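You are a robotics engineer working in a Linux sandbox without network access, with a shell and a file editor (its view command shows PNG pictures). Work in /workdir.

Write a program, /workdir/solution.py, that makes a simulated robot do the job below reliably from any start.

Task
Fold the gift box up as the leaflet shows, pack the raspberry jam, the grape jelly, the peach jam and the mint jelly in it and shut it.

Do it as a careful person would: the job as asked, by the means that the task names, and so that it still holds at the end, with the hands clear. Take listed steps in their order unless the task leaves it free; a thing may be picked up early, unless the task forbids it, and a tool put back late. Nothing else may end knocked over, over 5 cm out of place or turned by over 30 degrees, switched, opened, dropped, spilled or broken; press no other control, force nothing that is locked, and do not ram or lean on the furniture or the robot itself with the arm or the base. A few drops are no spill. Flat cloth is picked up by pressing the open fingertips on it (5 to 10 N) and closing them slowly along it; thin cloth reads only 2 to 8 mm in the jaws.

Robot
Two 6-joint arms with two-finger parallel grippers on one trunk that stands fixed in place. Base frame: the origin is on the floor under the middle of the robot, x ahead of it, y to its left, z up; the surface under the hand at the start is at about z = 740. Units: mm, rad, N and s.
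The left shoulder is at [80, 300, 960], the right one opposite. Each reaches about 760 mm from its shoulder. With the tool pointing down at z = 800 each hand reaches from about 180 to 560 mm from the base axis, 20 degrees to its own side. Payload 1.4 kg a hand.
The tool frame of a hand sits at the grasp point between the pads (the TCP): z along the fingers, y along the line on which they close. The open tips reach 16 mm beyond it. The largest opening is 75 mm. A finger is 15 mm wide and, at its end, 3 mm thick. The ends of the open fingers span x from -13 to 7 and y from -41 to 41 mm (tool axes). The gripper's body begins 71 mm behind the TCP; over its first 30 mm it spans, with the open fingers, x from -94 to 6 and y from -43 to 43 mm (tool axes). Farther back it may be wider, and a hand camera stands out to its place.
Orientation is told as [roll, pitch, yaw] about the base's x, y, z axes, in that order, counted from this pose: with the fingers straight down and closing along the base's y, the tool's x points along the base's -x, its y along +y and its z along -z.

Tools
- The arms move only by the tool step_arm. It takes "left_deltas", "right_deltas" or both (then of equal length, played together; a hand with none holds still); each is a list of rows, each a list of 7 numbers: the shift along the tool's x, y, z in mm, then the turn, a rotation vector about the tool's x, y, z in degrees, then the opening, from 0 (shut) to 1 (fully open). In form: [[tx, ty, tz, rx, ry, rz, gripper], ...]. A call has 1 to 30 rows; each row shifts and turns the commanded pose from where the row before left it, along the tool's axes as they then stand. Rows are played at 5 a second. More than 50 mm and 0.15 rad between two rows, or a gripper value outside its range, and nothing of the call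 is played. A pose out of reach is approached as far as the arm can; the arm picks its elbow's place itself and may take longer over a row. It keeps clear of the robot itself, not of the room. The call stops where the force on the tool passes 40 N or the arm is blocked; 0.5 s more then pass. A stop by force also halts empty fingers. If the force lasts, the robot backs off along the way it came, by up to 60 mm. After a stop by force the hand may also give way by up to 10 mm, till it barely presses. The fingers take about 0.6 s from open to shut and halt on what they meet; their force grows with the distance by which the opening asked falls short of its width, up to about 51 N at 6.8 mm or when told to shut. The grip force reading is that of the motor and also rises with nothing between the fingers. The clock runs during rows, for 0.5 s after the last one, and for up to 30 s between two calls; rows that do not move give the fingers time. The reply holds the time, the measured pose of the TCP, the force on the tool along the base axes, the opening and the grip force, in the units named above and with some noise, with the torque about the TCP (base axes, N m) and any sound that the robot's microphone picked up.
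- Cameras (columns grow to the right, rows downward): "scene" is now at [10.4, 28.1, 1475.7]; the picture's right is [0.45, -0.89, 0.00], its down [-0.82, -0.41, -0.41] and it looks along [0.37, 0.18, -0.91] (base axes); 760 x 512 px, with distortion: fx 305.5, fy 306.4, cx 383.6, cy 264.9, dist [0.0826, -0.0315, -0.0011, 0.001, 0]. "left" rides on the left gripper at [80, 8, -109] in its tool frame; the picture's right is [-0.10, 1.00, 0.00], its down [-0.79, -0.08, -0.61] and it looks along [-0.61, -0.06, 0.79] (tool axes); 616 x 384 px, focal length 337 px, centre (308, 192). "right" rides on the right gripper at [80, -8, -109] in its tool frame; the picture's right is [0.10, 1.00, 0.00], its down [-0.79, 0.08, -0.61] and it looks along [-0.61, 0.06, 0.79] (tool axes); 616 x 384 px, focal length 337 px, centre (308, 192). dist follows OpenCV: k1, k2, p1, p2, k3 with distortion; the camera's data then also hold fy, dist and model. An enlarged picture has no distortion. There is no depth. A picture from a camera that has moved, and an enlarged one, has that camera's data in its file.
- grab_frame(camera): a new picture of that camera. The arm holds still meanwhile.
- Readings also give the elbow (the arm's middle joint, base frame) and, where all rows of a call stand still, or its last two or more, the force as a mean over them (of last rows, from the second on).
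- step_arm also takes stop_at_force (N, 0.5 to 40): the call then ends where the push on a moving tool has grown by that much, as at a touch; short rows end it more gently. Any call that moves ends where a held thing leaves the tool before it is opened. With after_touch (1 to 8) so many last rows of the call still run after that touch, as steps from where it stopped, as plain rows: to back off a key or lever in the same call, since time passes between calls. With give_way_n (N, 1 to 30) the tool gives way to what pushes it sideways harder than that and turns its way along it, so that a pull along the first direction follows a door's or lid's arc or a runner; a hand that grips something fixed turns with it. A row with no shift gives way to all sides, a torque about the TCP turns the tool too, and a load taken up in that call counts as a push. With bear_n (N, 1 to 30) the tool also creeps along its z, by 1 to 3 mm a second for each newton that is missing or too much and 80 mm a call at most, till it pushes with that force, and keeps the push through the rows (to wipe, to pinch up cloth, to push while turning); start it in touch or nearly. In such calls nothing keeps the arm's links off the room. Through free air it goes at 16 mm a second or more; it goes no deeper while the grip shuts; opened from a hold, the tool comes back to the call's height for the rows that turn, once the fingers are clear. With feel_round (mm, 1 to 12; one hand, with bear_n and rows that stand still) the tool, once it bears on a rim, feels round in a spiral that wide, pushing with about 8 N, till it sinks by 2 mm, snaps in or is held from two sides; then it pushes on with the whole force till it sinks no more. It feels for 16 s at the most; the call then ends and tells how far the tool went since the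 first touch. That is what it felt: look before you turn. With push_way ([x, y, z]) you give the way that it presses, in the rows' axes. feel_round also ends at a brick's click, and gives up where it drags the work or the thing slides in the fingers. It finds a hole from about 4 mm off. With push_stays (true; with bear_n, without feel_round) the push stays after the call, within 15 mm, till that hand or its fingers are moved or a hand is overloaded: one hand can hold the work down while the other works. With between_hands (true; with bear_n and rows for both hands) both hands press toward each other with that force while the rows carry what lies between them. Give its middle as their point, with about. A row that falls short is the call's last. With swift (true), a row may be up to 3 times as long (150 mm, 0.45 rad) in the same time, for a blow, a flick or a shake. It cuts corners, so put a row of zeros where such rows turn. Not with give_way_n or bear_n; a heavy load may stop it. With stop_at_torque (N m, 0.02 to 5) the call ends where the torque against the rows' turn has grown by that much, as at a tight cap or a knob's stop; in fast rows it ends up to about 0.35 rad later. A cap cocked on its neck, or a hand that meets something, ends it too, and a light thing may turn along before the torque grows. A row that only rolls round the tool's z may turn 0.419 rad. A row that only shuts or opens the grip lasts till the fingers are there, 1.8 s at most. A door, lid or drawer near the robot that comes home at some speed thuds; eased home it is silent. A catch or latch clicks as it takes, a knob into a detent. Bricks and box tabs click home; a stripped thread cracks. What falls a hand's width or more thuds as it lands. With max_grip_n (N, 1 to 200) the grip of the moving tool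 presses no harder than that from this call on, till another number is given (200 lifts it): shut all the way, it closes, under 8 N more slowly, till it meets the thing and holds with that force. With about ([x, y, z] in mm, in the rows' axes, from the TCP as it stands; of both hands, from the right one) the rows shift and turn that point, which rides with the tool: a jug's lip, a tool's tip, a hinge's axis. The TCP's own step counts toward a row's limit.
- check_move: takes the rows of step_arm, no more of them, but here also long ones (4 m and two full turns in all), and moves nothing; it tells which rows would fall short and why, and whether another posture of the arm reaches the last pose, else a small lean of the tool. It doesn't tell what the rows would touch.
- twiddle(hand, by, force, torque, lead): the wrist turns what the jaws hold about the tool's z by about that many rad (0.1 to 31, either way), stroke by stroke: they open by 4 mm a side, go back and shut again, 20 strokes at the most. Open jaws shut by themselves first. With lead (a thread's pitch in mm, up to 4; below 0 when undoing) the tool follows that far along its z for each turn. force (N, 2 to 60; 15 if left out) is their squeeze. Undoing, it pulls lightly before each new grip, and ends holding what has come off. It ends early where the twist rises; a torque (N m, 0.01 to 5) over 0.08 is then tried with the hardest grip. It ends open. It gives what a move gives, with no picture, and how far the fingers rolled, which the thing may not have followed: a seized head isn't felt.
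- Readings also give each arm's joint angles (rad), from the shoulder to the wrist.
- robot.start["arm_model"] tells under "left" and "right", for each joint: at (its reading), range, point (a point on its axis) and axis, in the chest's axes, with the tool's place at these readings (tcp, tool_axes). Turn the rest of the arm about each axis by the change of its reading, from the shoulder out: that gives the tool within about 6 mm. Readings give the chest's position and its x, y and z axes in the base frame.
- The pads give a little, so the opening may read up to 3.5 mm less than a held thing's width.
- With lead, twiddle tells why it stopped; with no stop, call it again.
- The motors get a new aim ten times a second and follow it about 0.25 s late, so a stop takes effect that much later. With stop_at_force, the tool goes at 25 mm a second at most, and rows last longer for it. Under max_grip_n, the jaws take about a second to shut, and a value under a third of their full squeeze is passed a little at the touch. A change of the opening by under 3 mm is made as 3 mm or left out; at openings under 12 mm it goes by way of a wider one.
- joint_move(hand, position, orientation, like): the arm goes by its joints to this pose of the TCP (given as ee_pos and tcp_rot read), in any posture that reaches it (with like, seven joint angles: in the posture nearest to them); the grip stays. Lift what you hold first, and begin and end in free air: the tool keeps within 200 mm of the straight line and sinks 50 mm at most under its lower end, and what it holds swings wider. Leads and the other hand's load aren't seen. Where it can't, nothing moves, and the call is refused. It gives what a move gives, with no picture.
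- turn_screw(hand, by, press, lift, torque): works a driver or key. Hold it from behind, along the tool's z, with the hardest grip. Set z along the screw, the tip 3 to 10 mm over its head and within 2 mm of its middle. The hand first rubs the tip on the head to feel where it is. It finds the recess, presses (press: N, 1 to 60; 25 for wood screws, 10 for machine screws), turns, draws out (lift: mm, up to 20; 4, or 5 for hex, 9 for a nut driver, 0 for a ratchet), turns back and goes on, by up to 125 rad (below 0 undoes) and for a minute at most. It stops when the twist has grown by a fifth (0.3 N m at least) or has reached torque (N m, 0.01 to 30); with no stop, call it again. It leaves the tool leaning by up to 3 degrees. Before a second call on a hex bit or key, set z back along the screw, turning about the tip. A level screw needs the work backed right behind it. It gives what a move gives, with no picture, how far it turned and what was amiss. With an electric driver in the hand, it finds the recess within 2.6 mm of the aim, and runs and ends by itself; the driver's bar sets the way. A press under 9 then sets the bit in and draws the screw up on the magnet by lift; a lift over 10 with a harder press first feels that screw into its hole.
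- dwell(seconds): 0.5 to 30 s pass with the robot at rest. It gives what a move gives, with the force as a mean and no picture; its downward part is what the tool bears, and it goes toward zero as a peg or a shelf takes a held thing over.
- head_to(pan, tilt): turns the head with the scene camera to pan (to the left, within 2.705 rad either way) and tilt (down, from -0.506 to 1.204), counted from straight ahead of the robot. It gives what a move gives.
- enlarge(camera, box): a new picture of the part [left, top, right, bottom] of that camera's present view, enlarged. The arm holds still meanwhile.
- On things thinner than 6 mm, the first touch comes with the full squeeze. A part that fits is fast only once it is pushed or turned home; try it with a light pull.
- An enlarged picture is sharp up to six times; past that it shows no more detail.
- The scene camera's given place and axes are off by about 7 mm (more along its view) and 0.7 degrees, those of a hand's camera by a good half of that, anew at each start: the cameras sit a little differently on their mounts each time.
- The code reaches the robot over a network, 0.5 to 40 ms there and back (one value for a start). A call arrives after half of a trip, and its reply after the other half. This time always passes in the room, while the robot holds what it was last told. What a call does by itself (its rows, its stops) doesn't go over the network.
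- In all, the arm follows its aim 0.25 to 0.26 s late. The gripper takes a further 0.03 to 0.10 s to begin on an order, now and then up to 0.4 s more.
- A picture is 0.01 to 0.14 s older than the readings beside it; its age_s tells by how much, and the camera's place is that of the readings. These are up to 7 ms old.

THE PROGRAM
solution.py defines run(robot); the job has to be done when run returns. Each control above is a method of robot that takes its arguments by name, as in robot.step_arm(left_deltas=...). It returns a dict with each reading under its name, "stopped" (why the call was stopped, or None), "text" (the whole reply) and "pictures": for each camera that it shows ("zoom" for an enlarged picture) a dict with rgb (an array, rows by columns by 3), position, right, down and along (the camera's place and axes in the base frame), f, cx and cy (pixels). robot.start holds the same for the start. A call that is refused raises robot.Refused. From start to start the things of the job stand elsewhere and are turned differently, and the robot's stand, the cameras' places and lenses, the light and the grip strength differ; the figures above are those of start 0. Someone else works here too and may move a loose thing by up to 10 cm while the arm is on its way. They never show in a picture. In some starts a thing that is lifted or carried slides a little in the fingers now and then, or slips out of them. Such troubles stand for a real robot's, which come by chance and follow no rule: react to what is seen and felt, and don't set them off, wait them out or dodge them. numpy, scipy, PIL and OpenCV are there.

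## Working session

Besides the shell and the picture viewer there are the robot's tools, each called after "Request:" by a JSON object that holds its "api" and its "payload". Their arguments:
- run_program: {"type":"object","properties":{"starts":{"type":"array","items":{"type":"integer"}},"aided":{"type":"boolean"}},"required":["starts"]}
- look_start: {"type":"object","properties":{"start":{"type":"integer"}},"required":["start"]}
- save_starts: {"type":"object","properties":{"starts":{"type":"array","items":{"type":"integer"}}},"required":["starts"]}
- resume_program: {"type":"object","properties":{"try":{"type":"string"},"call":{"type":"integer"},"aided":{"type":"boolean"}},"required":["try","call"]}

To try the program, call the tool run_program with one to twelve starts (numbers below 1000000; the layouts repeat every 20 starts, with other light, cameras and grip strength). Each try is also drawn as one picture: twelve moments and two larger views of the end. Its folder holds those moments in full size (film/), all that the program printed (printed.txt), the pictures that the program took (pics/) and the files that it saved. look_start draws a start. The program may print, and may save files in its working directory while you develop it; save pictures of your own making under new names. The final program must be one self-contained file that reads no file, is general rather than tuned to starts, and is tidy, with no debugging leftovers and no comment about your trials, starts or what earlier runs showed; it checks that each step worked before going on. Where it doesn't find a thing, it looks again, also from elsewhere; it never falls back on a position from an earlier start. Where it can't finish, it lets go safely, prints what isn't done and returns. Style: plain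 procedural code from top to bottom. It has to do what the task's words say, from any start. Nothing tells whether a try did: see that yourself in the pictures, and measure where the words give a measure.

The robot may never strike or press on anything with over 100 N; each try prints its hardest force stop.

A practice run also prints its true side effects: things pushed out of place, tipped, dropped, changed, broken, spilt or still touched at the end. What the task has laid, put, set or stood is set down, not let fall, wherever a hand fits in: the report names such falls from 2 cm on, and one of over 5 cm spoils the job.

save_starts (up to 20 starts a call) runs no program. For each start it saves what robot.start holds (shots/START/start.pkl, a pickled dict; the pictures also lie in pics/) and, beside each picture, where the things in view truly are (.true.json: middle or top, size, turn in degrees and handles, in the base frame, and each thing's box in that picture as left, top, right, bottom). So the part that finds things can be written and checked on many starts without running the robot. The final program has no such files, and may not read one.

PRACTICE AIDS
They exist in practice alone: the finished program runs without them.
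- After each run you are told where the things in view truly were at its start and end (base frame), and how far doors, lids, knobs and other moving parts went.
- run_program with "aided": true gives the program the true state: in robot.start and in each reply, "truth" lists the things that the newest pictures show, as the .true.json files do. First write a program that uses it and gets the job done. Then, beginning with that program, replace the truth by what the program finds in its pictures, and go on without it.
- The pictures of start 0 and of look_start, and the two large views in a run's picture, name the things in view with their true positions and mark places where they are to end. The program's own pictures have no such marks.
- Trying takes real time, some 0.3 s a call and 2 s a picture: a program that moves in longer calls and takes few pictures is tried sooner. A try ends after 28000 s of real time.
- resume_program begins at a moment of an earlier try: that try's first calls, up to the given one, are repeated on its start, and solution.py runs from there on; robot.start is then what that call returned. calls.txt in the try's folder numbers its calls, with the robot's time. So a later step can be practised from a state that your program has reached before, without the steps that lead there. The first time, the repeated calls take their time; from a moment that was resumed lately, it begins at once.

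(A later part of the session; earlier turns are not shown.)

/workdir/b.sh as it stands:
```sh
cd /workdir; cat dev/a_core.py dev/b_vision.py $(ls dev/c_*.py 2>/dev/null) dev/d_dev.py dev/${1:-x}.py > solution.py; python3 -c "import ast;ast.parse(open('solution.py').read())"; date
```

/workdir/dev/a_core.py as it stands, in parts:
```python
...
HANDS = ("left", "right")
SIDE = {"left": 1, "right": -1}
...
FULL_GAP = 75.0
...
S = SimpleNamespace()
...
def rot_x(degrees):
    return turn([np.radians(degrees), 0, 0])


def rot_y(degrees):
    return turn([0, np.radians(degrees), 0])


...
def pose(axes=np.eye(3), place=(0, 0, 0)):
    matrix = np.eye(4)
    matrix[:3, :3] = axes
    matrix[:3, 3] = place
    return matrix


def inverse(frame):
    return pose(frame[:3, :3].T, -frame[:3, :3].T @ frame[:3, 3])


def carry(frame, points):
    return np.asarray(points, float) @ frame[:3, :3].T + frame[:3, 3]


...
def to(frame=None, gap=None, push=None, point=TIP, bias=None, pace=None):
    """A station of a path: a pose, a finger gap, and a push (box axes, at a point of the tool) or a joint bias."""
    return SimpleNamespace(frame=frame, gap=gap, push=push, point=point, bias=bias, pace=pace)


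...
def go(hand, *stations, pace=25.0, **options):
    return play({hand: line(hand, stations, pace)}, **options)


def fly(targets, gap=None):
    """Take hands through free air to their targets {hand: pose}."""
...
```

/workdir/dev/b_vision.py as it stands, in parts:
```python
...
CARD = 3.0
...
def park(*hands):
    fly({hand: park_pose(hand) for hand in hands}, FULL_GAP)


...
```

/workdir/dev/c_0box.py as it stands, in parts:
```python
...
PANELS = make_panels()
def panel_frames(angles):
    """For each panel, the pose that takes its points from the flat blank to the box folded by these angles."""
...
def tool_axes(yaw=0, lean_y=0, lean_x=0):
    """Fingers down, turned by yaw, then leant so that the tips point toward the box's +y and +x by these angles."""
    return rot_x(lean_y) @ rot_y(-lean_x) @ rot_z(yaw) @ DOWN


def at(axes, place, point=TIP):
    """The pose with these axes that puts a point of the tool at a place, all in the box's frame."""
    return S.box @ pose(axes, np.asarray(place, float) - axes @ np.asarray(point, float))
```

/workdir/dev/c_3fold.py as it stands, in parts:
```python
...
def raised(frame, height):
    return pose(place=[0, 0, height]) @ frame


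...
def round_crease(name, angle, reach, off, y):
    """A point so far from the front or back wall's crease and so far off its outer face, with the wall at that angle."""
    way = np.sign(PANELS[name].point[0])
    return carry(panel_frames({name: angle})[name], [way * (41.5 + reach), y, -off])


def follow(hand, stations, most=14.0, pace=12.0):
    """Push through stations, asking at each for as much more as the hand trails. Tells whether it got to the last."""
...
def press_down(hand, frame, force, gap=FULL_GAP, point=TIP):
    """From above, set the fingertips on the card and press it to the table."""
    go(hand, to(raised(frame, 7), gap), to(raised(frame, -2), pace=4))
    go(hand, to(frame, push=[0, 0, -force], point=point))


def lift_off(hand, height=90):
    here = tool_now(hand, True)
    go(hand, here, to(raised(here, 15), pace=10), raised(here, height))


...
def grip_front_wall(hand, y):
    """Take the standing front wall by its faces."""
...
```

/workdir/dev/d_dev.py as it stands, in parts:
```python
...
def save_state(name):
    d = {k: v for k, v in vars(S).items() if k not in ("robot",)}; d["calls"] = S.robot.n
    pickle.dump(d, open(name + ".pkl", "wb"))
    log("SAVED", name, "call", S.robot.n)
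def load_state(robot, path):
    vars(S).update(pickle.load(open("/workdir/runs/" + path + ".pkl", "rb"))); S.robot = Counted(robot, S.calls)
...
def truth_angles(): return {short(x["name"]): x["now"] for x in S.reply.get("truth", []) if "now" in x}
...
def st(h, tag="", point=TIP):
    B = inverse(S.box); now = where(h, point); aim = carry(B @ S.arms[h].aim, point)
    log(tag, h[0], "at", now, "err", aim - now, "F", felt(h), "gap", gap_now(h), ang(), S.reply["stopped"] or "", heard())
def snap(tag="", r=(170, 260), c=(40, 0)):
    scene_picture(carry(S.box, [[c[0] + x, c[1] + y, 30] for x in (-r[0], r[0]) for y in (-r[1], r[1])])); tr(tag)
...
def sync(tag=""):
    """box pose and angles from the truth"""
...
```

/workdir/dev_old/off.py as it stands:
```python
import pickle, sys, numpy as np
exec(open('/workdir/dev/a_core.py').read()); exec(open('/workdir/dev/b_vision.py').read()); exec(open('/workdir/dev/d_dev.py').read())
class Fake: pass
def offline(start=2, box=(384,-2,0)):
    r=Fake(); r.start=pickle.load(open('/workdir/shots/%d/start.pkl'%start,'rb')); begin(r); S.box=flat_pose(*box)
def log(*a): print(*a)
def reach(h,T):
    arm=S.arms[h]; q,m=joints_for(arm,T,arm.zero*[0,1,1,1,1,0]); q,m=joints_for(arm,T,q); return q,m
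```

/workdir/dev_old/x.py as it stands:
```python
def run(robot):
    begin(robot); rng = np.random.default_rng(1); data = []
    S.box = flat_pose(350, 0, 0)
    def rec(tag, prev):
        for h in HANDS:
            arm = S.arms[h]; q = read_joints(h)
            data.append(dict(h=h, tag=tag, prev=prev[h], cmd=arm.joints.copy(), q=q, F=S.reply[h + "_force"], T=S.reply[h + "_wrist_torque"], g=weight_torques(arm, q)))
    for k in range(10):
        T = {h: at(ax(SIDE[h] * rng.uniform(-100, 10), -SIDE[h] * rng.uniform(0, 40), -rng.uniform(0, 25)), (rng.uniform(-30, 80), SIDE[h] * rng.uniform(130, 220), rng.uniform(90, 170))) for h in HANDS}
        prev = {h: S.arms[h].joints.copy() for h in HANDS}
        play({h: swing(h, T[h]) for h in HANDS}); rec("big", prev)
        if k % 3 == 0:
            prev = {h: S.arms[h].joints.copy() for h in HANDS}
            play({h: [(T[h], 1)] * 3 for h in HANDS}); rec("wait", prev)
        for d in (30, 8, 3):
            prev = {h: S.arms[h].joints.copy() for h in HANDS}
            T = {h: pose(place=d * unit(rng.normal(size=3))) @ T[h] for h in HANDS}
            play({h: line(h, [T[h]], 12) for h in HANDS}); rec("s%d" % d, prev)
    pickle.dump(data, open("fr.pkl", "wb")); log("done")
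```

```bash
cd /workdir; cat dev/c_0box.py dev/c_3fold.py dev/d_dev.py dev/x.py
```

```text
# ---------------------------------------------------------------- the box

def mirrored(half):
    return half + [(x, -y) for x, y in half[::-1]]


def make_panels():
    """Each panel's parent, a point and the axis of its crease, and its outline on the flat blank."""
    notch = [(-95.8, 0.1), (-96.6, 4), (-98.8, 7.4), (-102.2, 9.7), (-106.2, 10.5)]
    corner = [(185.8, 108), (224, 108), (234, 105.5), (241, 99), (244.5, 90), (245, 84)]
    panels = {
        "floor": (None, (0, 0), (1, 0), mirrored([(-41.5, 123.3), (41.5, 123.3)])),
        "front": ("floor", (-41.5, 0), (0, 1), mirrored(notch + [(-106.2, 120), (-41.5, 120)])),
        "back": ("floor", (41.5, 0), (0, -1), mirrored([(41.5, 120), (106.2, 120)])),
        "lid": ("back", (106.2, 0), (0, -1), mirrored([(106.2, 112), (185.8, 112)])),
        "tuck": ("lid", (185.8, 0), (0, -1), mirrored(corner))}
    ear = [(45, 120), (45, 154), (48.8, 157.5), (88.8, 157.5), (104, 132.5), (104.5, 120)]
    wing = [(109, 112), (109, 121.3), (112.5, 131), (120, 143.5), (131, 156), (142.5, 168.5), (160.5, 168.5), (180, 113.3),
            (180, 112)]
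    inner = [(39.5, 195.1), (36.3, 258.3), (9, 258.3), (8, 261.3)]
    for hand, side in SIDE.items():
        for name, parent, crease, outline in (
                ("front ear", "front", 120, [(-x, y) for x, y in ear]),
                ("back ear", "back", 120, ear),
                ("wing", "lid", 112, wing),
                ("outer", "floor", 123.3, [(-43.3, 123.3), (-43.3, 188.3), (43.3, 188.3), (43.3, 123.3)]),
                ("top", hand + " outer", 188.3, [(-39.5, 188.3), (-39.5, 195.1), (39.5, 195.1), (39.5, 188.3)]),
                ("inner", hand + " top", 195.1, inner + [(-x, y) for x, y in inner[::-1]])):
            panels[hand + " " + name] = (parent, (0, side * crease), (side, 0), [(x, side * y) for x, y in outline])
    return {name: SimpleNamespace(parent=parent, point=np.r_[point, CARD / 2], axis=np.r_[axis, 0.0],
                                  outline=np.array(outline, float))
            for name, (parent, point, axis, outline) in panels.items()}


PANELS = make_panels()


def panel_frames(angles):
    """For each panel, the pose that takes its points from the flat blank to the box folded by these angles."""
    frames = {None: np.eye(4)}
    for name, panel in PANELS.items():
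        axes = turn(panel.axis * np.radians(angles.get(name, 0)))
        frames[name] = frames[panel.parent] @ pose(axes, panel.point - axes @ panel.point)
    return frames


def tool_axes(yaw=0, lean_y=0, lean_x=0):
    """Fingers down, turned by yaw, then leant so that the tips point toward the box's +y and +x by these angles."""
    return rot_x(lean_y) @ rot_y(-lean_x) @ rot_z(yaw) @ DOWN


def at(axes, place, point=TIP):
    """The pose with these axes that puts a point of the tool at a place, all in the box's frame."""
    return S.box @ pose(axes, np.asarray(place, float) - axes @ np.asarray(point, float))


# ---------------------------------------------------------------- folding

def other(hand):
    return HANDS[hand == "left"]


def both(stations, pace=25.0, spin=7.0, **options):
    """Move both hands at once through stations(hand)."""
    return play({hand: line(hand, stations(hand), pace, spin) for hand in HANDS}, **options)


def raised(frame, height):
    return pose(place=[0, 0, height]) @ frame


def pad_end(finger, gap, x=0.0):
    """The end of the pad of the finger on the tool's +y (1) or -y (-1) side."""
    return np.array([x, finger * gap / 2, TIP_Z])


def round_crease(name, angle, reach, off, y):
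    """A point so far from the front or back wall's crease and so far off its outer face, with the wall at that angle."""
    way = np.sign(PANELS[name].point[0])
    return carry(panel_frames({name: angle})[name], [way * (41.5 + reach), y, -off])


def follow(hand, stations, most=14.0, pace=12.0):
    """Push through stations, asking at each for as much more as the hand trails. Tells whether it got to the last."""
    for station in stations:
        station.bias = trail(hand)
        stopped = go(hand, station, pace=pace)
        st(hand, " f", station.point)
        if stopped or np.linalg.norm(felt(hand)) > most:
            return False
    return True


def press_down(hand, frame, force, gap=FULL_GAP, point=TIP):
    """From above, set the fingertips on the card and press it to the table."""
    go(hand, to(raised(frame, 7), gap), to(raised(frame, -2), pace=4))
    go(hand, to(frame, push=[0, 0, -force], point=point))


def lift_off(hand, height=90):
    here = tool_now(hand, True)
    go(hand, here, to(raised(here, 15), pace=10), raised(here, height))


def drag_blank(goal):
    grips = {hand: at(tool_axes(-25 * SIDE[hand]), (20, 150 * SIDE[hand], CARD)) for hand in HANDS}
    fly({hand: raised(grips[hand], 50) for hand in HANDS}, 30)
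    both(lambda hand: [raised(grips[hand], 7), to(raised(grips[hand], -2), pace=4), to(grips[hand], push=[0, 0, -7])])
    for hand in HANDS: st(hand, "drag")
    ends = {hand: goal @ inverse(S.box) @ grips[hand] for hand in HANDS}
    both(lambda hand: [to(ends[hand], push=[0, 0, -7])], pace=12)
    both(lambda hand: [to(ends[hand], bias=trail(hand))])
    S.box = goal
    for hand in HANDS: st(hand, "dragged")
    here = {hand: tool_now(hand, True) for hand in HANDS}
    both(lambda hand: [here[hand], to(raised(here[hand], 15), pace=8), raised(here[hand], 60)])


def astride(hand, tilt, gap, x=-35.5, z=CARD, push=None, share=1.0, asked=None):
    """A station with one fingertip on the floor just behind the front crease and the other toward the wall's edge."""
    side = SIDE[hand]
    frame = at(rot_y(tilt) @ tool_axes(-90 * side, -10 * side), (x, 108 * side, z), pad_end(side, gap, 6))
    return to(frame, gap if asked is None else asked, push, pad_end(side * share, gap, 6))


def prise_front_wall(force):
    """Both hands pinch the front wall from its edge to the floor and tilt, which lifts the edge."""
    down = [0, 0, -force]
    both(lambda hand: [astride(hand, -2, FULL_GAP, z=40), astride(hand, -2, FULL_GAP, z=8)], max_grip_n=200)
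    both(lambda hand: [astride(hand, -2, FULL_GAP, z=0)], pace=4)
    both(lambda hand: [astride(hand, -2, FULL_GAP, push=down, share=0.4)])
    both(lambda hand: [astride(hand, -2, 70, push=down, share=0.4, asked=0)], max_grip_n=12)
    held = {hand: gap_now(hand) for hand in HANDS}
    for hand in HANDS: st(hand, "grip", pad_end(SIDE[hand], held[hand], 6))
    for tilt, squeeze in ((8, 3.2), (16, 3.2), (28, 6.3), (38, 6.3)):
        for hand in HANDS: S.arms[hand].gap = held[hand] - squeeze
        both(lambda hand: [astride(hand, tilt, held[hand] - squeeze + 3, -35.5 - 0.7 * (squeeze - 3), push=[2, 0, -force],
                                   asked=held[hand] - squeeze)], 12, 4, max_grip_n=200)
        for hand in HANDS: st(hand, "tilt %d" % tilt, pad_end(SIDE[hand], gap_now(hand), 6))


def let_front_wall_go(hand):
    return [astride(hand, 38, 65, -38, push=[0, 0, -8], asked=FULL_GAP), astride(hand, 38, FULL_GAP, -36, 8)]


def hold_lid_flat(hand):
    frame = at(tool_axes(-20 * SIDE[hand], 0, 15), (90, 70 * SIDE[hand], CARD))
    fly({hand: raised(frame, 90)}, FULL_GAP)
    press_down(hand, frame, 22)


def fold_front_wall():
    fly({hand: astride(hand, -2, FULL_GAP, z=50).frame for hand in HANDS}, FULL_GAP)
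    prise_front_wall(22)
    both(lambda hand: let_front_wall_go(hand) + [astride(hand, 20, FULL_GAP, z=40)])
    prise_front_wall(18)
    hand = "right"
    go(hand, *let_front_wall_go(hand), astride(hand, 0, FULL_GAP, -38, 8), astride(hand, 0, FULL_GAP, -38, push=[0, 0, -8]))
    for gap in (55, 42, 30):
        go(hand, astride(hand, 0, gap, -38, push=[0, 0, -12]))
    st(hand, "30")
    go("left", *let_front_wall_go("left"), astride("left", 20, FULL_GAP, -30, 100))
    hold_lid_flat("left"); st("left", "hold")
    axes, point = tool_axes(90, 10), pad_end(1, 30)
    def station(angle, reach=52):
        return to(at(axes, round_crease("front", angle, reach, 0, -90), point), point=point)
    go(hand, to(at(axes, (-72, -100, 8), point)), to(at(axes, (-72, -90, 48), point)))
    follow(hand, [station(a) for a in (75, 90, 105, 118, 130, 138, 138)])
    S.robot.dwell(seconds=4)
    go(hand, *[station(a) for a in (125, 105, 85, 65)], to(at(axes, (-75, -90, 95), point)), pace=14)
    lift_off("left")


def grip_front_wall(hand, y):
    """Take the standing front wall by its faces."""
    angle = S.angles["front"]
    axes = rot_y(angle - 90) @ tool_axes(-90 * SIDE[hand])
    grip, above = (at(axes, round_crease("front", angle, reach, -CARD / 2, y), (0, 0, 0)) for reach in (30, 100))
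    fly({hand: above}, 30)
    go(hand, to(grip, pace=15), to(gap=0), max_grip_n=200)
    return grip


def tipped(grip, hand, tilt=8):
    """The grip with the box tipped about that hand's end, which lifts the other end."""
    edge = np.array([0, 150 * SIDE[hand], 0])
    return S.box @ pose(place=edge) @ pose(rot_x(-tilt * SIDE[hand])) @ pose(place=-edge) @ inverse(S.box) @ grip


def leave_front_wall(hand, grip):
    go(hand, to(grip, pace=8), to(gap=30), grip @ pose(place=[0, 0, -70]))


def hold_floor(hand, y, x=5, force=18):
    frame = at(tool_axes(0, 0, 28), (x, y, CARD))
    fly({hand: at(tool_axes(0, 0, 28), (x - 10, y, 90))}, FULL_GAP)
    press_down(hand, frame, force)


def fold_back_wall():
    hand, holder = "right", "left"
    axes = tool_axes(0, 52, 10)
    def station(angle, y=-90):
        return to(at(axes, round_crease("back", angle, 163, 2, y)))
    fly({hand: at(axes, (205, -135, 60))}, 0)
    grip = grip_front_wall(holder, 50); st(holder, "grip")
    go(holder, to(tipped(grip, holder), pace=6)); snap("tipped")
    go(hand, at(axes, (205, -130, 5)), to(at(axes, (208, -85, 4)), pace=10)); st(hand, "under")
    leave_front_wall(holder, grip); snap("on finger")
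    hold_floor(holder, -10); st(holder, "hold")
    follow(hand, [station(a, -65) for a in (6, 20, 35, 48, 60, 70, 75)], pace=15); snap("up")
    go(hand, station(60, -65), station(42, -65), station(33, -65))
    lift_off(holder); snap("rest"); save_state("s2")
    frame = at(tool_axes(), (10, 226, CARD))
    fly({holder: raised(frame, 90)}, 56)
    press_down(holder, frame, 22, 56); st(holder, "hold")
    follow(hand, [station(a, y) for a, y in ((45, -65), (60, -60), (75, -55), (90, -50), (105, -40), (118, -40), (130, -40), (138, -40), (138, -40))], pace=15); snap("over")
    S.robot.dwell(seconds=4)
    go(hand, *[station(a, y) for a, y in ((125, -40), (105, -40), (88, -50), (72, -90), (68, -190))], pace=18)
    lift_off(holder)


import pickle, time, os
np.set_printoptions(precision=1, suppress=True, linewidth=200)
def log(*a):
    s = "%6.1f " % S.reply["t"] + " ".join(("%.1f" % x if isinstance(x, float) else str(x)) for x in a)
    with open("log.txt", "a") as f: f.write(s + "\n")
class Counted:
    def __init__(s, robot, n=0): s._r = robot; s.n = n; s.start = robot.start; s.Refused = robot.Refused
    def __getattr__(s, k):
        f = getattr(s._r, k)
        def g(*a, **kw):
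            s.n += 1; return f(*a, **kw)
        return g
def save_state(name):
    d = {k: v for k, v in vars(S).items() if k not in ("robot",)}; d["calls"] = S.robot.n
    pickle.dump(d, open(name + ".pkl", "wb"))
    log("SAVED", name, "call", S.robot.n)
def load_state(robot, path):
    vars(S).update(pickle.load(open("/workdir/runs/" + path + ".pkl", "rb"))); S.robot = Counted(robot, S.calls)
def reuse(robot, path):
    """take an earlier calibration of the same start"""
    begin(Counted(robot)); old = pickle.load(open("/workdir/runs/" + path + ".pkl", "rb"))
    for k in ("box", "scene_error", "wide"): setattr(S, k, old[k])
    for h in HANDS:
        for k in ("fit", "eye"): setattr(S.arms[h], k, getattr(old["arms"][h], k))
        take_stock(h)
    S.robot.head_to(pan=0.0, tilt=1.12); S.angles = {}
def short(n):
    n = n.replace("gift box ", "").replace("wall top", "top").replace(" wall", "").replace("lid wing", "wing").replace(" flap", "")
    return n
def abbr(n): return "".join(w[0].upper() for w in n.split()) if " " in n else n
def truth_angles(): return {short(x["name"]): x["now"] for x in S.reply.get("truth", []) if "now" in x}
def tr(tag=""):
    b = [x for x in S.reply.get("truth", []) if x["name"] == "gift box"]
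    log(tag, "TRUTH", (b[0]["centre"], b[0]["yaw"], b[0]["tilt"]) if b else "", ang())
def ang(*names):
    return " ".join("%s=%.0f" % (abbr(k), v) for k, v in sorted(truth_angles().items()) if k in names or not names and abs(v) > 1.4)
def heard():
    s = [l for l in S.heard.replace("t: ", "\nt: ").split("\n") if not l.startswith(("t:", "left_", "right_", "chest", "head", "left joints", "right joints", "stops so"))]
    S.heard = ""
    return " | ".join(x[:150] for x in s if x.strip())
def st(h, tag="", point=TIP):
    B = inverse(S.box); now = where(h, point); aim = carry(B @ S.arms[h].aim, point)
    log(tag, h[0], "at", now, "err", aim - now, "F", felt(h), "gap", gap_now(h), ang(), S.reply["stopped"] or "", heard())
def snap(tag="", r=(170, 260), c=(40, 0)):
    scene_picture(carry(S.box, [[c[0] + x, c[1] + y, 30] for x in (-r[0], r[0]) for y in (-r[1], r[1])])); tr(tag)
def cs(a): return np.cos(np.radians(a)), np.sin(np.radians(a))
def sync(tag=""):
    """box pose and angles from the truth"""
    snap(tag); t = {x["name"]: x for x in S.reply["truth"]}; S.angles.update(truth_angles())
    if "gift box" not in t: return log("no box in truth")
    b = t["gift box"]
    yaws = [b["yaw"] + 90 if b["yaw"] < 0 else b["yaw"] - 90]
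    for n in ("gift box front wall", "gift box back wall"):
        if n in t: yaws.append(np.degrees(np.arctan(-t[n]["axis"][0] / t[n]["axis"][1])))
    S.box = flat_pose(b["centre"][0], b["centre"][1], np.mean(yaws))
def run(robot):
    load_state(robot, "027_start2/s1"); S.angles["front"] = 81
    fold_back_wall(); park(*HANDS); sync("back"); save_state("s3")
    hand_picture("right"); 
    S.angles["back"] = truth_angles().get("back", 74)
    hold_floor("left", -15)
    for wall in ("front", "back"): fold_ear("right", wall); snap(wall)
    lift_off("left"); park(*HANDS); sync("ears"); save_state("s4")
```

```bash
cd /workdir; cat dev/b_vision.py; cat dev/off.py
```

```text
# ---------------------------------------------------------------- cameras

# The left half of the flat blank's outline, from the thumb notch round to the tuck flap.
HALF_OUTLINE = [
    (-95.8, 0), (-96.6, 4), (-98.8, 7.4), (-102.2, 9.7), (-106.2, 10.5), (-106.2, 121.3), (-104.5, 121.3),
    (-104, 132.5), (-88.8, 157.5), (-48.8, 157.5), (-45, 154), (-43.3, 154), (-43.3, 189.5), (-39.5, 189.5),
    (-36.3, 258.3), (-9, 258.3), (-8, 261.3), (8, 261.3), (9, 258.3), (36.3, 258.3), (39.5, 189.5), (43.3, 189.5),
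    (43.3, 154), (45, 154), (48.8, 157.5), (88.8, 157.5), (104, 132.5), (104.5, 121.3), (109, 121.3), (112.5, 131),
    (120, 143.5), (131, 156), (142.5, 168.5), (160.5, 168.5), (180, 113.3), (186.5, 113.3), (186.5, 108), (224, 108),
    (234, 105.5), (241, 99), (244.5, 90), (245, 84)]
OUTLINE = np.array(HALF_OUTLINE + [(x, -y) for x, y in HALF_OUTLINE[:0:-1]], float)
CARD = 3.0
TIP_CORNERS = np.array([[6.2, 39.0, TIP_Z], [6.2, -39.0, TIP_Z]])


def along_outline(corners, step):
    """Points spread along a clockwise outline, and the outward direction at each."""
    points, normals = [], []
    for a, b in zip(corners, np.roll(corners, -1, 0)):
        count = max(1, int(np.linalg.norm(b - a) / step))
        direction = unit(b - a)
        points += [a + (k + 0.5) / count * (b - a) for k in range(count)]
        normals += [[-direction[1], direction[0]]] * count
    return np.array(points), np.array(normals)


def told_pose(picture):
    return pose(nearest_rotation(np.array([picture["right"], picture["down"], picture["along"]]).T), picture["position"])


def project(picture, camera, points):
    """Pixel coordinates (a pixel's middle is at a half) of points, for a camera at that pose."""
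    local = carry(inverse(camera), points)
    depth = np.maximum(local[..., 2], 1.0)
    x, y = local[..., 0] / depth, local[..., 1] / depth
    if picture.get("dist") is not None:
        k1, k2, p1, p2, k3 = picture["dist"]
        r = np.minimum(x * x + y * y, 2.6)
        gain = 1 + r * (k1 + r * (k2 + r * k3))
        x, y = x * gain + 2 * p1 * x * y + p2 * (r + 2 * x * x), y * gain + p1 * (r + 2 * y * y) + 2 * p2 * x * y
    return np.stack([picture["cx"] + picture["f"] * x, picture["cy"] + picture.get("fy", picture["f"]) * y], -1)


def on_level(picture, camera, pixels, height):
    """Where the rays through pixels of an undistorted picture meet a level plane."""
    pixels = np.asarray(pixels, float)
    rays = np.concatenate([(pixels - [picture["cx"], picture["cy"]]) / picture["f"], np.ones_like(pixels[..., :1])], -1)
    rays = rays @ camera[:3, :3].T
    return camera[:3, 3] + rays * (height - camera[2, 3]) / np.minimum(rays[..., 2:], -1e-3)


def sample(image, pixels, outside=0.0):
    return map_coordinates(image, [pixels[..., 1] - 0.5, pixels[..., 0] - 0.5], order=1, cval=outside)


def redness(picture):
    """Positive on card, negative on the green table, near zero on the robot and the walls."""
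    rgb = picture["rgb"].astype(np.float32)
    return cv2.GaussianBlur((rgb[..., 0] - rgb[..., 1]) / (rgb.mean(2) + 10), (0, 0), 0.8)


def hand_eye(arm, fit=None):
    fit = arm.fit if fit is None else fit
    return arm.eye @ pose(turn(np.radians(fit[EYE_TURN])), fit[EYE_SHIFT])


def hand_picture(hand):
    """A new picture of a hand's camera, with the camera's true pose under "at"."""
    S.reply = {**S.reply, **S.robot.grab_frame(camera=hand)}
    picture, arm = dict(S.reply["pictures"][hand]), S.arms[hand]
    if arm.eye is None:
        arm.eye = inverse(read_pose(hand)) @ told_pose(picture)
    picture["at"] = tool_now(hand) @ hand_eye(arm)
    return picture


def scene_picture(points=None):
    """A new picture of the head's camera, enlarged round the points if there are any."""
    if points is None:
        reply = S.robot.grab_frame(camera="scene")
        S.wide = picture = dict(reply["pictures"]["scene"])
    else:
        pixels = project(S.wide, S.wide["at"], points)
        size = np.array(S.wide["rgb"].shape[1::-1], float)
        half = min(max(np.ptp(pixels, axis=0) / size), 1) * size / 2
        middle = np.clip((pixels.min(0) + pixels.max(0)) / 2, half, size - half)
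        reply = S.robot.enlarge(camera="scene", box=[int(v) for v in np.r_[middle - half, middle + half]])
        picture = dict(reply["pictures"]["zoom"])
    S.reply = {**S.reply, **reply}
    picture["at"] = told_pose(picture) @ S.scene_error
    return picture


def from_above(picture, image, xs, ys, height):
    """The image redrawn on a level grid: rows along xs, columns along ys."""
    grid = np.stack(np.meshgrid(xs, ys, [height], indexing="ij"), -1)[:, :, 0]
    pixels = (project(picture, picture["at"], grid) - 0.5).astype(np.float32)
    return cv2.remap(image, pixels[..., 0], pixels[..., 1], cv2.INTER_LINEAR)


def spot_blank(picture):
    """Rough pose of the flat blank anywhere on the table, and how well it matches (0 to 1)."""
    cell = 4.0
    xs, ys = np.arange(-150, 950, cell), np.arange(-750, 750, cell)
    view = np.clip(from_above(picture, redness(picture), xs, ys, TABLE + CARD) / 0.15, -1, 1)
    best = (-1, None)
    for yaw in np.arange(-46, 47, 2.0):
        corners = OUTLINE @ rot_z(yaw)[:2, :2].T / cell + 75
        inside = cv2.fillPoly(np.zeros((151, 151), np.uint8), [np.int32(corners[:, ::-1] * 16)], 1, shift=4)
        kernel = np.ones((9, 9), np.uint8)
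        model = 2.0 * inside - cv2.dilate(inside, kernel) - 0.8 * cv2.erode(inside, kernel)
        score = cv2.matchTemplate(view, model.astype(np.float32), cv2.TM_CCORR) / np.abs(model).sum()
        row, column = np.unravel_index(score.argmax(), score.shape)
        if score.max() > best[0]:
            best = (score.max(), flat_pose(xs[row + 75], ys[column + 75], yaw))
    return best[1], best[0]


def nudged(camera, change):
    """The camera turned about itself (300 units a radian) and shifted."""
    return pose(turn(change[:3] / 300) @ camera[:3, :3], camera[:3, 3] + change[3:])


def fit_camera(picture, camera):
    """Pose of the camera in the flat blank's frame, from a guess. Also how sure it is, and the edge points seen."""
    points, normals = along_outline(OUTLINE, 2.0)
    red = redness(picture)
    rgb = picture["rgb"].astype(np.float32)
    near = np.ones((7, 7), np.uint8)
    border = (cv2.dilate(np.uint8((red > 0.08) & (rgb[..., 1] > 1.1 * rgb[..., 2])), near)
              & cv2.dilate(np.uint8(red < -0.08), near)
              & (np.uint8(red > 0) - cv2.erode(np.uint8(red > 0), np.ones((3, 3), np.uint8))))
    pixels = np.argwhere(border)[::4, ::-1] + 0.5
    if len(pixels) < 30:
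        return camera, np.zeros((6, 6)), 0
    tree, change = cKDTree(points), np.zeros(6)

    def on_blank(change):
        return on_level(picture, nudged(camera, change), pixels, 2.0)[:, :2]

    for reach in (20, 20, 14, 10, 10, 7, 5, 4, 3, 2, 2, 1, 1):
        distance, index = tree.query(on_blank(change))
        close = distance < 3 * reach + 2
        change = least_squares(
            lambda c: np.r_[((on_blank(c) - points[index]) * normals[index]).sum(1)[close], 0.05 * c],
            change, loss="cauchy", f_scale=reach / 1.5, max_nfev=6).x
    for reach in (6, 5):
        camera = nudged(camera, change)
        facing = ((camera[:2, 3] - points) * normals).sum(1) > 0
        edge = np.c_[points, np.where(facing, 0, CARD)]
        spots = project(picture, camera, edge)
        run = project(picture, camera, edge + np.c_[normals[:, 1], -normals[:, 0], np.zeros(len(edge))]) - spots
        across = unit(np.c_[run[:, 1], -run[:, 0]] + 1e-9)
        steps = np.arange(-reach, reach + 0.01, 0.25)
        probes = spots[:, None] + steps[:, None] * across[:, None]
        colour, profile = sample(red, probes), sample(rgb[..., 1] - rgb[..., 0], probes)
        seen = (colour[:, :4].mean(1) > 0.08) & (colour[:, -4:].mean(1) < -0.08)
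        low, high = profile[:, :4].mean(1, keepdims=True), profile[:, -4:].mean(1, keepdims=True)
        found = spots + across * (reach + 0.125 - 0.25 * np.clip((profile - low) / (high - low + 1e-6), 0, 1).sum(1))[:, None]
        result = least_squares(
            lambda c: np.r_[((project(picture, nudged(camera, c), edge) - found) * across).sum(1)[seen], 0.02 * c],
            np.zeros(6), loss="cauchy", f_scale=0.5)
        change = result.x
    return nudged(camera, change), result.jac.T @ result.jac / 4, int((np.abs(result.fun[:-6]) < 1).sum())


def find_fingertips(picture, eye):
    """Pixels of the open fingers' outer corners, or None where they don't stand out."""
    found = []
    for u, v in project(picture, eye, TIP_CORNERS):
        left, top = int(u - 35), int(v - 35)
        patch = picture["rgb"][top:top + 80, left:left + 70, 1].astype(np.float32)
        patch = cv2.GaussianBlur(cv2.resize(patch, None, fx=4, fy=4, interpolation=cv2.INTER_CUBIC), (0, 0), 1.5)
        _, labels = cv2.connectedComponents(np.uint8(patch < (np.percentile(patch[-60:], 15) + np.median(patch[:40])) / 2))
        rows, columns = np.nonzero(labels == np.bincount(labels[-1], minlength=2)[1:].argmax() + 1)
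        if len(rows) < 1500 or rows.min() < 8:
            return None
        found.append([left + (columns[rows < rows.min() + 8].mean() + 0.5) / 4, top + rows.min() / 4])
    return np.array(found)


# ---------------------------------------------------------------- calibration

def refit_arm(arm):
    """Fit the arm's errors to the views that its camera has had of the blank and of its own fingertips."""
    def misses(fit):
        parts = [(fit - USUAL) / SPREAD]
        eye = hand_eye(arm, fit)
        for joints, torques, seen, weight in arm.views:
            camera = true_pose(arm, joints, fit, torques) @ eye
            parts.append(weight @ np.r_[300 * rotvec(camera[:3, :3] @ seen[:3, :3].T), camera[:3, 3] - seen[:3, 3]])
        if arm.tips is not None:
            parts.append((project(arm.lens, eye, TIP_CORNERS) - arm.tips).ravel() / 0.5)
        return np.concatenate(parts)

    result = least_squares(misses, arm.fit, x_scale=SPREAD, loss="soft_l1", f_scale=2.0, max_nfev=12)
    arm.fit = result.x
    return np.linalg.norm(result.fun[24:24 + 6 * len(arm.views)].reshape(-1, 6), axis=1)


def view_blank(hand):
    """Add a view of the flat blank to the hand's calibration. Tells whether it was of use."""
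    arm = S.arms[hand]
    picture = hand_picture(hand)
    camera, sureness, count = fit_camera(picture, inverse(S.box) @ picture["at"])
    tips = find_fingertips(picture, hand_eye(arm, USUAL))
    if tips is not None:
        arm.tip_views = getattr(arm, "tip_views", []) + [tips]
        arm.lens, arm.tips = picture, np.median(arm.tip_views, axis=0)
    if count < 120:
        return False
    to_room = np.kron(np.eye(2), S.box[:3, :3])
    doubt = to_room @ np.linalg.inv(sureness) @ to_room.T + np.diag([0.5, 0.5, 0.5, 0.6, 0.6, 0.6]) ** 2
    joints = read_joints(hand)
    arm.views.append((joints, weight_torques(arm, joints), S.box @ camera, np.linalg.cholesky(np.linalg.inv(doubt)).T))
    misses = refit_arm(arm)
    arm.aim = true_pose(arm, arm.joints)
    log(hand, "view", count, "misses", misses, "tips", None if tips is None else tips.ravel())
    return True


def viewing_pose(hand, yaw, lean_x, lean_y, spot, height):
    """A pose at that height from which the hand's camera sees the spot of the box just above its fingertips."""
    side = SIDE[hand]
    axes = rot_x(side * lean_x) @ rot_y(lean_y) @ rot_z(side * yaw) @ DOWN
    ray, eye = axes @ unit([-0.45, 0, 0.89]), axes @ [80, 0, -109]
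    target = carry(S.box, [spot[0], side * spot[1], 0])
    return pose(axes, target - ray * (height + eye[2]) / -ray[2] - eye)


VIEWS = [(0, 0, 0, (40, 90), 210), (-60, 0, 0, (40, 90), 160), (-100, -10, 0, (20, 130), 130),
         (-45, 15, -25, (20, 110), 130), (0, -40, 0, (0, 130), 130), (40, 0, 15, (40, 120), 130),
         (0, 0, -10, (60, 140), 110), (-80, -25, 15, (-30, 90), 130), (-20, 0, 0, (-20, -60), 150)]


def park_pose(hand):
    return pose(rot_z(-20 * SIDE[hand]) @ DOWN, [230, 450 * SIDE[hand], 960])


def park(*hands):
    fly({hand: park_pose(hand) for hand in hands}, FULL_GAP)


def survey_blank():
    """Find the flat blank with the head's camera and trim that camera's pose by it."""
    S.scene_error = np.eye(4)
    S.robot.head_to(pan=0.0, tilt=1.12)
    S.box, match = spot_blank(scene_picture())
    picture = scene_picture(carry(S.box, [[x, y, 0] for x in (-125, 265) for y in (-280, 280)]))
    camera, _, count = fit_camera(picture, inverse(S.box) @ picture["at"])
    seen = picture["at"] @ inverse(camera)
    S.box = flat_pose(seen[0, 3], seen[1, 3], yaw_of(seen))
    S.scene_error = inverse(picture["at"]) @ S.box @ camera
    S.wide["at"] = S.wide["at"] @ S.scene_error
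    log("blank", S.box[:3, 3], yaw_of(S.box), match, count)


def calibrate(hand):
    arm = S.arms[hand]
    for view in VIEWS:
        target = viewing_pose(hand, *view)
        joints, miss = joints_for(arm, target, arm.zero * [0, 1, 1, 1, 1, 0])
        if miss < 1 and target[0, 3] > 190:
            fly({hand: target}, FULL_GAP)
            view_blank(hand)
        else:
            log("skip", view, target[:3, 3], miss)
    park(hand)

import pickle, sys, glob, numpy as np
for f in ['/workdir/dev/a_core.py','/workdir/dev/b_vision.py']+sorted(glob.glob('/workdir/dev/c_*.py'))+['/workdir/dev/d_dev.py']: exec(open(f).read())
from PIL import Image, ImageDraw
class Fake: Refused=Exception
def offline(start=2, box=(350,0,0)):
    r=Fake(); r.start=pickle.load(open('/workdir/shots/%d/start.pkl'%start,'rb')); begin(r); S.box=flat_pose(*box); S.angles={}
def log(*a): print(*a)
def reach(h,T):
    arm=S.arms[h]; q,m=joints_for(arm,T,arm.zero*[0,1,1,1,1,0]); q,m=joints_for(arm,T,q); return q,m
def _box(x0,x1,y0,y1,z0,z1,d=5):
    g=np.stack(np.meshgrid(*[np.linspace(a,b,max(2,int(abs(b-a)/d)+1)) for a,b in((x0,x1),(y0,y1),(z0,z1))],indexing='ij'),-1)
    m=np.zeros(g.shape[:3],bool); m[[0,-1]]=m[:,[0,-1]]=m[:,:,[0,-1]]=True; return g[m]
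def _finger():
    P=[]
    for z in np.arange(16,-63,-2.0):
        x0=np.interp(-z,[-16,5,32,52,62],[-6,-21,-47,-90,-90]); t=np.interp(-z,[-16,10,52,62],[2.8,6,21,21])
        for x in np.linspace(x0,6,max(3,int((6-x0)/3))): P+= [(x,0,z),(x,t,z)]
    return np.array(P)
FING=_finger()
def hand_parts(h,gap):
    cyl=np.array([(-44+29*np.cos(a),29*np.sin(a),z) for a in np.arange(0,6.28,.2) for z in np.arange(-83,-141,-6)])
    return {'f+':FING+[0,gap/2,0],'f-':FING*[1,-1,1]-[0,gap/2,0],'body':np.vstack([_box(-94,6,-43,43,-83,-62),cyl,_box(-80,-8,-36,36,-205,-140,8)]),
            'cam':np.vstack([_box(66,94,8*SIDE[h]-14,8*SIDE[h]+14,-134,-106),_box(-15,70,-5+4*SIDE[h],5+4*SIDE[h],-132,-120)])}
def panel_dist(name,frame,pts):
    p=carry(inverse(frame),pts); o=PANELS[name].outline; a=o; b=np.roll(o,-1,0); d=b-a
    w=p[:,None,:2]-a; t=np.clip((w*d).sum(2)/(d*d).sum(1),0,1); e=np.linalg.norm(w-t[...,None]*d,axis=2).min(1)
    cross=((a[:,1]>p[:,1:2])!=(b[:,1]>p[:,1:2]))&(p[:,:1]<a[:,0]+(p[:,1:2]-a[:,1])*d[:,0]/np.where(d[:,1]==0,1e-9,d[:,1]))
    e=np.where(cross.sum(1)%2==1,-e,e); z=np.abs(p[:,2]-1.5)-1.5
    return np.where((e<0)&(z<0),np.maximum(e,z),np.hypot(np.maximum(e,0),np.maximum(z,0)))
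def clear(h,T,gap,angles,lim=8,tag='',base=np.eye(4),other=None):
    F=panel_frames(angles); B=inverse(S.box)@T; out=[]
    for k,P in hand_parts(h,gap).items():
        p=carry(B,P)
        if p[:,2].min()<lim: out.append('%s/table %.0f'%(k,p[:,2].min()))
        for n in PANELS:
            d=panel_dist(n,base@F[n],p)
            if d.min()<lim: out.append('%s/%s %.0f%s'%(k,abbr(n),d.min(),'' if k[0]!='f' else '@z%.0f'%P[d.argmin(),2]))
    if other is not None:
        o=np.vstack([carry(other[1],P) for P in hand_parts(other[0],other[2]).values()]); m=np.vstack([carry(T,P) for P in hand_parts(h,gap).values()])
        out.append('hands %.0f wrists %.0f'%(cKDTree(o).query(m)[0].min(),np.linalg.norm(carry(T,[-44,0,-170])-carry(other[1],[-44,0,-170]))))
    q,m=reach(h,T); arm=S.arms[h]; mar=np.minimum(q-arm.limits[:,0],arm.limits[:,1]-q); w=chain(arm,q)[1][3]
    print(tag,h[0],('MISS %.0f '%m if m>1 else '')+'j%d %.2f'%(mar.argmin(),mar.min()),'w',w.round(0),'|',', '.join(out))
def draw(items,angles,out='/tmp/a.png',sc=1.5):
    """items: [(hand,T,gap)]; three views"""
    F=panel_frames(angles); W=Image.new('RGB',(1500,900),'white'); D=ImageDraw.Draw(W)
    views=[lambda p:(450-p[...,1]*sc,330-p[...,2]*sc),lambda p:(1180+p[...,0]*sc,330-p[...,2]*sc),lambda p:(450-p[...,1]*sc,700-p[...,0]*sc)]
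    for v in views:
        for i,(h,T,g) in enumerate(items):
            for P in hand_parts(h,g).values():
                u,w=v(carry(inverse(S.box)@T,P)); D.point(list(zip(u,w)),fill=['blue','red','green','purple'][i%4])
        for n,p in PANELS.items():
            u,w=v(carry(F[n],np.c_[p.outline,np.full(len(p.outline),1.5)])); D.polygon(list(zip(u,w)),outline='brown')
    W.save(out)
def pushed(h,T,gap,A,name,lo=0,hi=181):
    """angle to which the hand drives this crease (scan from above)"""
    B=inverse(S.box)@T; P=carry(B,np.vstack([v for k,v in hand_parts(h,gap).items() if k[0]=='f']))
    names=[n for n in PANELS if n==name or PANELS[n].parent==name and 'ear' not in n or name=='back' and n=='tuck' or name.endswith('outer') and n==name.replace('outer','inner')]
    for a in np.arange(hi,lo,-2):
        F=panel_frames({**A,name:a})
        if min(panel_dist(n,F[n],P).min() for n in names)<0.3: return a+1
    return lo
```

View /workdir/start0/pics/000_scene.png

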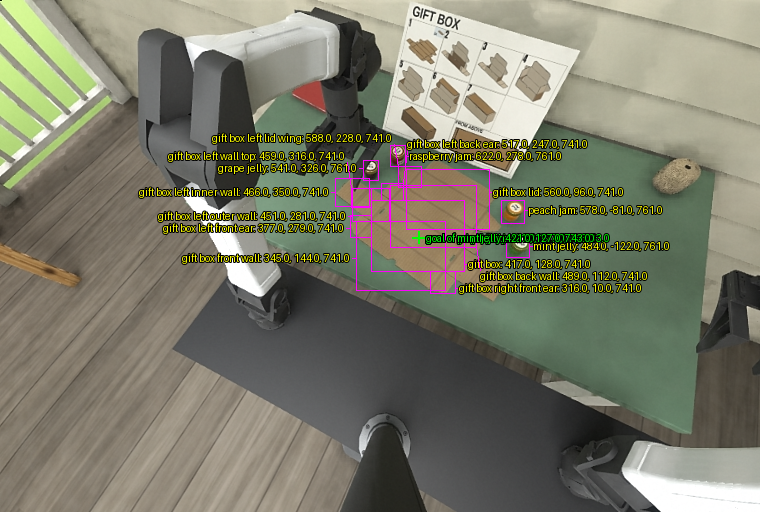

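```bash
cd /workdir; python3 - <<'PYEOF'
s = open('dev/c_3fold.py').read()
i = s.index('def grip_front_wall')
s = s[:i] + '''def grip_front_wall(hand, y, lean=0):
    """Take the standing front wall by its faces."""
    angle = S.angles["front"]
    axes = rot_y(angle - 90) @ tool_axes(-90 * SIDE[hand], -lean * SIDE[hand])
    grip = at(axes, round_crease("front", angle, 30, -CARD / 2, y), (0, 0, 0))
    fly({hand: grip @ pose(place=[0, 0, -75])}, 30)
    go(hand, to(grip, pace=15), to(gap=0), max_grip_n=200)
    return grip


def tipped(grip, hand, tilt=8):
    """The grip with the box tipped about that hand's end, which lifts the other end."""
    edge = np.array([0, 150 * SIDE[hand], 0])
    return S.box @ pose(place=edge) @ pose(rot_x(-tilt * SIDE[hand])) @ pose(place=-edge) @ inverse(S.box) @ grip


def leave_front_wall(hand, grip):
    go(hand, to(grip, pace=8), to(gap=30), grip @ pose(place=[0, 0, -70]))


def hold_floor(hand, y, x=5, force=18):
    frame = at(tool_axes(0, 0, 28), (x, y, CARD))
    fly({hand: at(tool_axes(0, 0, 28), (x - 10, y, 90))}, FULL_GAP)
    press_down(hand, frame, force)


def fold_back_wall():
    hand, holder = "right", "left"
    axes = tool_axes(0, 52, 15)
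    def station(angle, lean, y):
        return to(at(tool_axes(0, lean, 15), round_crease("back", angle, 165, 2, y)))
    fly({hand: at(axes, (210, -135, 60))}, 0)
    grip = grip_front_wall(holder, 50); st(holder, "grip")
    go(holder, to(tipped(grip, holder), pace=6))
    go(hand, at(axes, (210, -130, 5)), to(at(axes, (210, -82, 4)), pace=10)); st(hand, "under")
    leave_front_wall(holder, grip)
    hold_floor(holder, -10); st(holder, "hold")
    follow(hand, [station(*s) for s in ((12, 68, -82), (22, 80, -80), (35, 82, -74), (50, 82, -72), (62, 80, -72), (70, 77, -72))], pace=15); snap("up")
    go(hand, station(50, 82, -72), station(30, 82, -72))
    lift_off(holder); sync("rest"); save_state("s2")
    frame = at(tool_axes(), (10, 234, CARD))
    fly({holder: raised(frame, 90)}, 40)
    press_down(holder, frame, 22, 40); st(holder, "hold")
    follow(hand, [station(*s) for s in ((45, 82, -72), (60, 80, -70), (74, 75, -70), (90, 62, -60), (105, 52, -50), (120, 50, -45),
                                        (132, 50, -45), (142, 50, -45), (142, 50, -45))], pace=15); snap("over")
    S.robot.dwell(seconds=4)
    go(hand, *[station(*s) for s in ((125, 50, -45), (105, 52, -50), (85, 60, -60), (64, 60, -80), (64, 60, -200))], pace=18)
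    lift_off(holder)


EAR_PATHS = {
    "front": [(-25, 40, 10, 6), (0, 40, 10, 6), (30, 40, 10, 6), (60, 40, 10, 5), (90, 42, 10, 2), (115, 45, 10, 3), (135, 45, 10, 5),
              (150, 45, 10, 5), (150, 45, 10, 5)],
    "back": [(-25, 52, 5, 6), (0, 52, 5, 6), (30, 50, 10, 6), (60, 48, 25, 4), (90, 45, 35, 2), (115, 42, 35, 2), (135, 40, 35, 2),
             (150, 40, 35, 2), (150, 40, 35, 2)]}


def ear_station(hand, wall, angle, lean_y, lean_x, off, reach=22):
    side, name = SIDE[hand], hand + " " + wall + " ear"
    way = np.sign(PANELS[wall].point[0])
    frame = panel_frames({**S.angles, name: angle})[name]
    return to(at(tool_axes(0, -side * lean_y, lean_x), carry(frame, [way * (41.5 + reach), side * 148, -off])), 0)


def fold_ear(hand, wall):
    path = EAR_PATHS[wall]
    fly({hand: raised(ear_station(hand, wall, *path[0], reach=60).frame, 30)}, 0)
    go(hand, ear_station(hand, wall, *path[0], reach=60), ear_station(hand, wall, *path[0]))
    follow(hand, [ear_station(hand, wall, *step) for step in path[1:]])
    snap("ear over")
    S.robot.dwell(seconds=3)
    go(hand, *[ear_station(hand, wall, *step) for step in path[-3:2:-1]], ear_station(hand, wall, *path[3], reach=70), pace=15)
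'''
open('dev/c_3fold.py','w').write(s)
PYEOF
cat > dev/x.py <<'EOF'
def run(robot):
    load_state(robot, "027_start2/s1"); S.angles["front"] = 81
    fold_back_wall(); park(*HANDS); sync("back"); save_state("s3")
    S.angles["back"] = truth_angles().get("back", 74)
    hold_floor("left", -15)
    for wall in ("front", "back"): fold_ear("right", wall); snap(wall)
    lift_off("left"); park(*HANDS); sync("ears"); save_state("s4")
EOF
sh b.sh
```

```text
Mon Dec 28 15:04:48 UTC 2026
```

Request:
{"api": "resume_program", "payload": {"try": "027_start2", "call": 47, "aided": true}}

```text
start 2: the program ran to its end; ended at 171 s after 74 calls; force stops 0; side effects: none; picture: runs/031_start2/film.png
truly, at the start (base frame, mm): gift box middle [384.0, -2.0, 741.0], turned -88.0 degrees; raspberry jam middle [479.0, 220.0, 761.0], turned -178.0 degrees; gift box inside top [388.0, -2.0, 743.0], turned -88.0 degrees; grape jelly middle [597.0, 288.0, 761.0], turned 22.0 degrees; peach jam middle [460.0, -335.0, 761.0], turned -1.0 degrees; mint jelly middle [593.0, -352.0, 761.0], turned -43.0 degrees; gift box left outer wall middle [379.0, 154.0, 741.0], turned to -0.0 degrees (shut 90.0, open 0.0); gift box left wall top middle [378.0, 190.0, 741.0], turned to -0.0 degrees (shut 90.0, open 0.0); gift box left front ear middle [308.0, 133.0, 741.0], turned to -0.0 degrees (shut 90.0, open 0.0); gift box left inner wall middle [377.0, 224.0, 741.0], turned to -0.0 degrees (shut 90.0, open 0.0); gift box left back ear middle [452.0, 138.0, 741.0], turned to 0.0 degrees (shut 90.0, open 0.0); gift box right front ear middle [316.0, -142.0, 741.0], turned to -0.0 degrees (shut 90.0, open 0.0); gift box left lid wing middle [525.0, 137.0, 741.0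], turned to 0.0 degrees (shut 90.0, open 0.0); gift box front wall middle [310.0, -4.0, 741.0], turned to -0.0 degrees (shut 90.0, open 0.0); gift box right outer wall middle [388.0, -158.0, 741.0], turned to -0.0 degrees (shut 90.0, open 0.0); gift box right wall top middle [389.0, -194.0, 741.0], turned to -0.0 degrees (shut 90.0, open 0.0)
truly, at the end (base frame, mm): gift box middle [341.0, 0.0, 742.0], turned -88.0 degrees; raspberry jam middle [479.0, 220.0, 761.0], turned -178.0 degrees; gift box inside top [345.0, 0.0, 743.0], turned -88.0 degrees; grape jelly middle [597.0, 288.0, 761.0], turned 22.0 degrees; peach jam middle [460.0, -335.0, 761.0], turned -1.0 degrees; mint jelly middle [593.0, -352.0, 761.0], turned -43.0 degrees; gift box left inner wall middle [332.0, 227.0, 742.0], turned to 0.3 degrees (shut 90.0, open 0.0); gift box right inner wall middle [350.0, -226.0, 742.0], turned to 0.5 degrees (shut 90.0, open 0.0); gift box left wall top middle [333.0, 192.0, 742.0], turned to -0.3 degrees (shut 90.0, open 0.0); gift box right wall top middle [349.0, -192.0, 742.0], turned to 0.6 degrees (shut 90.0, open 0.0); gift box left front ear middle [288.0, 136.0, 772.0], turned to -1.0 degrees (shut 90.0, open 0.0); gift box right front ear middle [300.0, -139.0, 772.0], turned to -1.1 degrees (shut 90.0, open 0.0); gift box left outer wall middle [335.0, 156.0, 742.0], turned to 0.0 degrees (shut 90.0, open 0.0); gift box right outer wall middle [347.0, -156.0, 742.0], turned to 0.0 degrees (shut 90.0, open 0.0); gift box left lid wing middle [443.0, 139.0, 820.0], turned to 1.3 degrees (shut 90.0, open 0.0); gift box left back ear middle [397.0, 140.0, 765.0], turned to -1.2 degrees (shut 90.0, open 0.0)
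truly, parts that move: gift box left outer wall turns from 90 (shut) to 0 (open) degrees: -0 at the start, -0 to 3.6 on the way, 0 at the end; gift box left wall top turns from 90 (shut) to 0 (open) degrees: -0 at the start, -0.3 to 3.5 on the way, -0.3 at the end; gift box left front ear turns from 90 (shut) to 0 (open) degrees: -0 at the start, -1.1 to -0 on the way, -1 at the end; gift box left inner wall turns from 90 (shut) to 0 (open) degrees: -0 at the start, -0 to 2.2 on the way, 0.3 at the end; gift box left back ear turns from 90 (shut) to 0 (open) degrees: 0 at the start, -3.6 to 1.4 on the way, -1.2 at the end; gift box right front ear turns from 90 (shut) to 0 (open) degrees: -0 at the start, -1.1 to -0 on the way, -1.1 at the end; gift box left lid wing turns from 90 (shut) to 0 (open) degrees: 0 at the start, 0 to 1.3 on the way, 1.3 at the end; gift box front wall turns from 90 (shut) to 0 (open) degrees: -0 at the start, -0 to 80.8 on the way, 80.6 at the end
```

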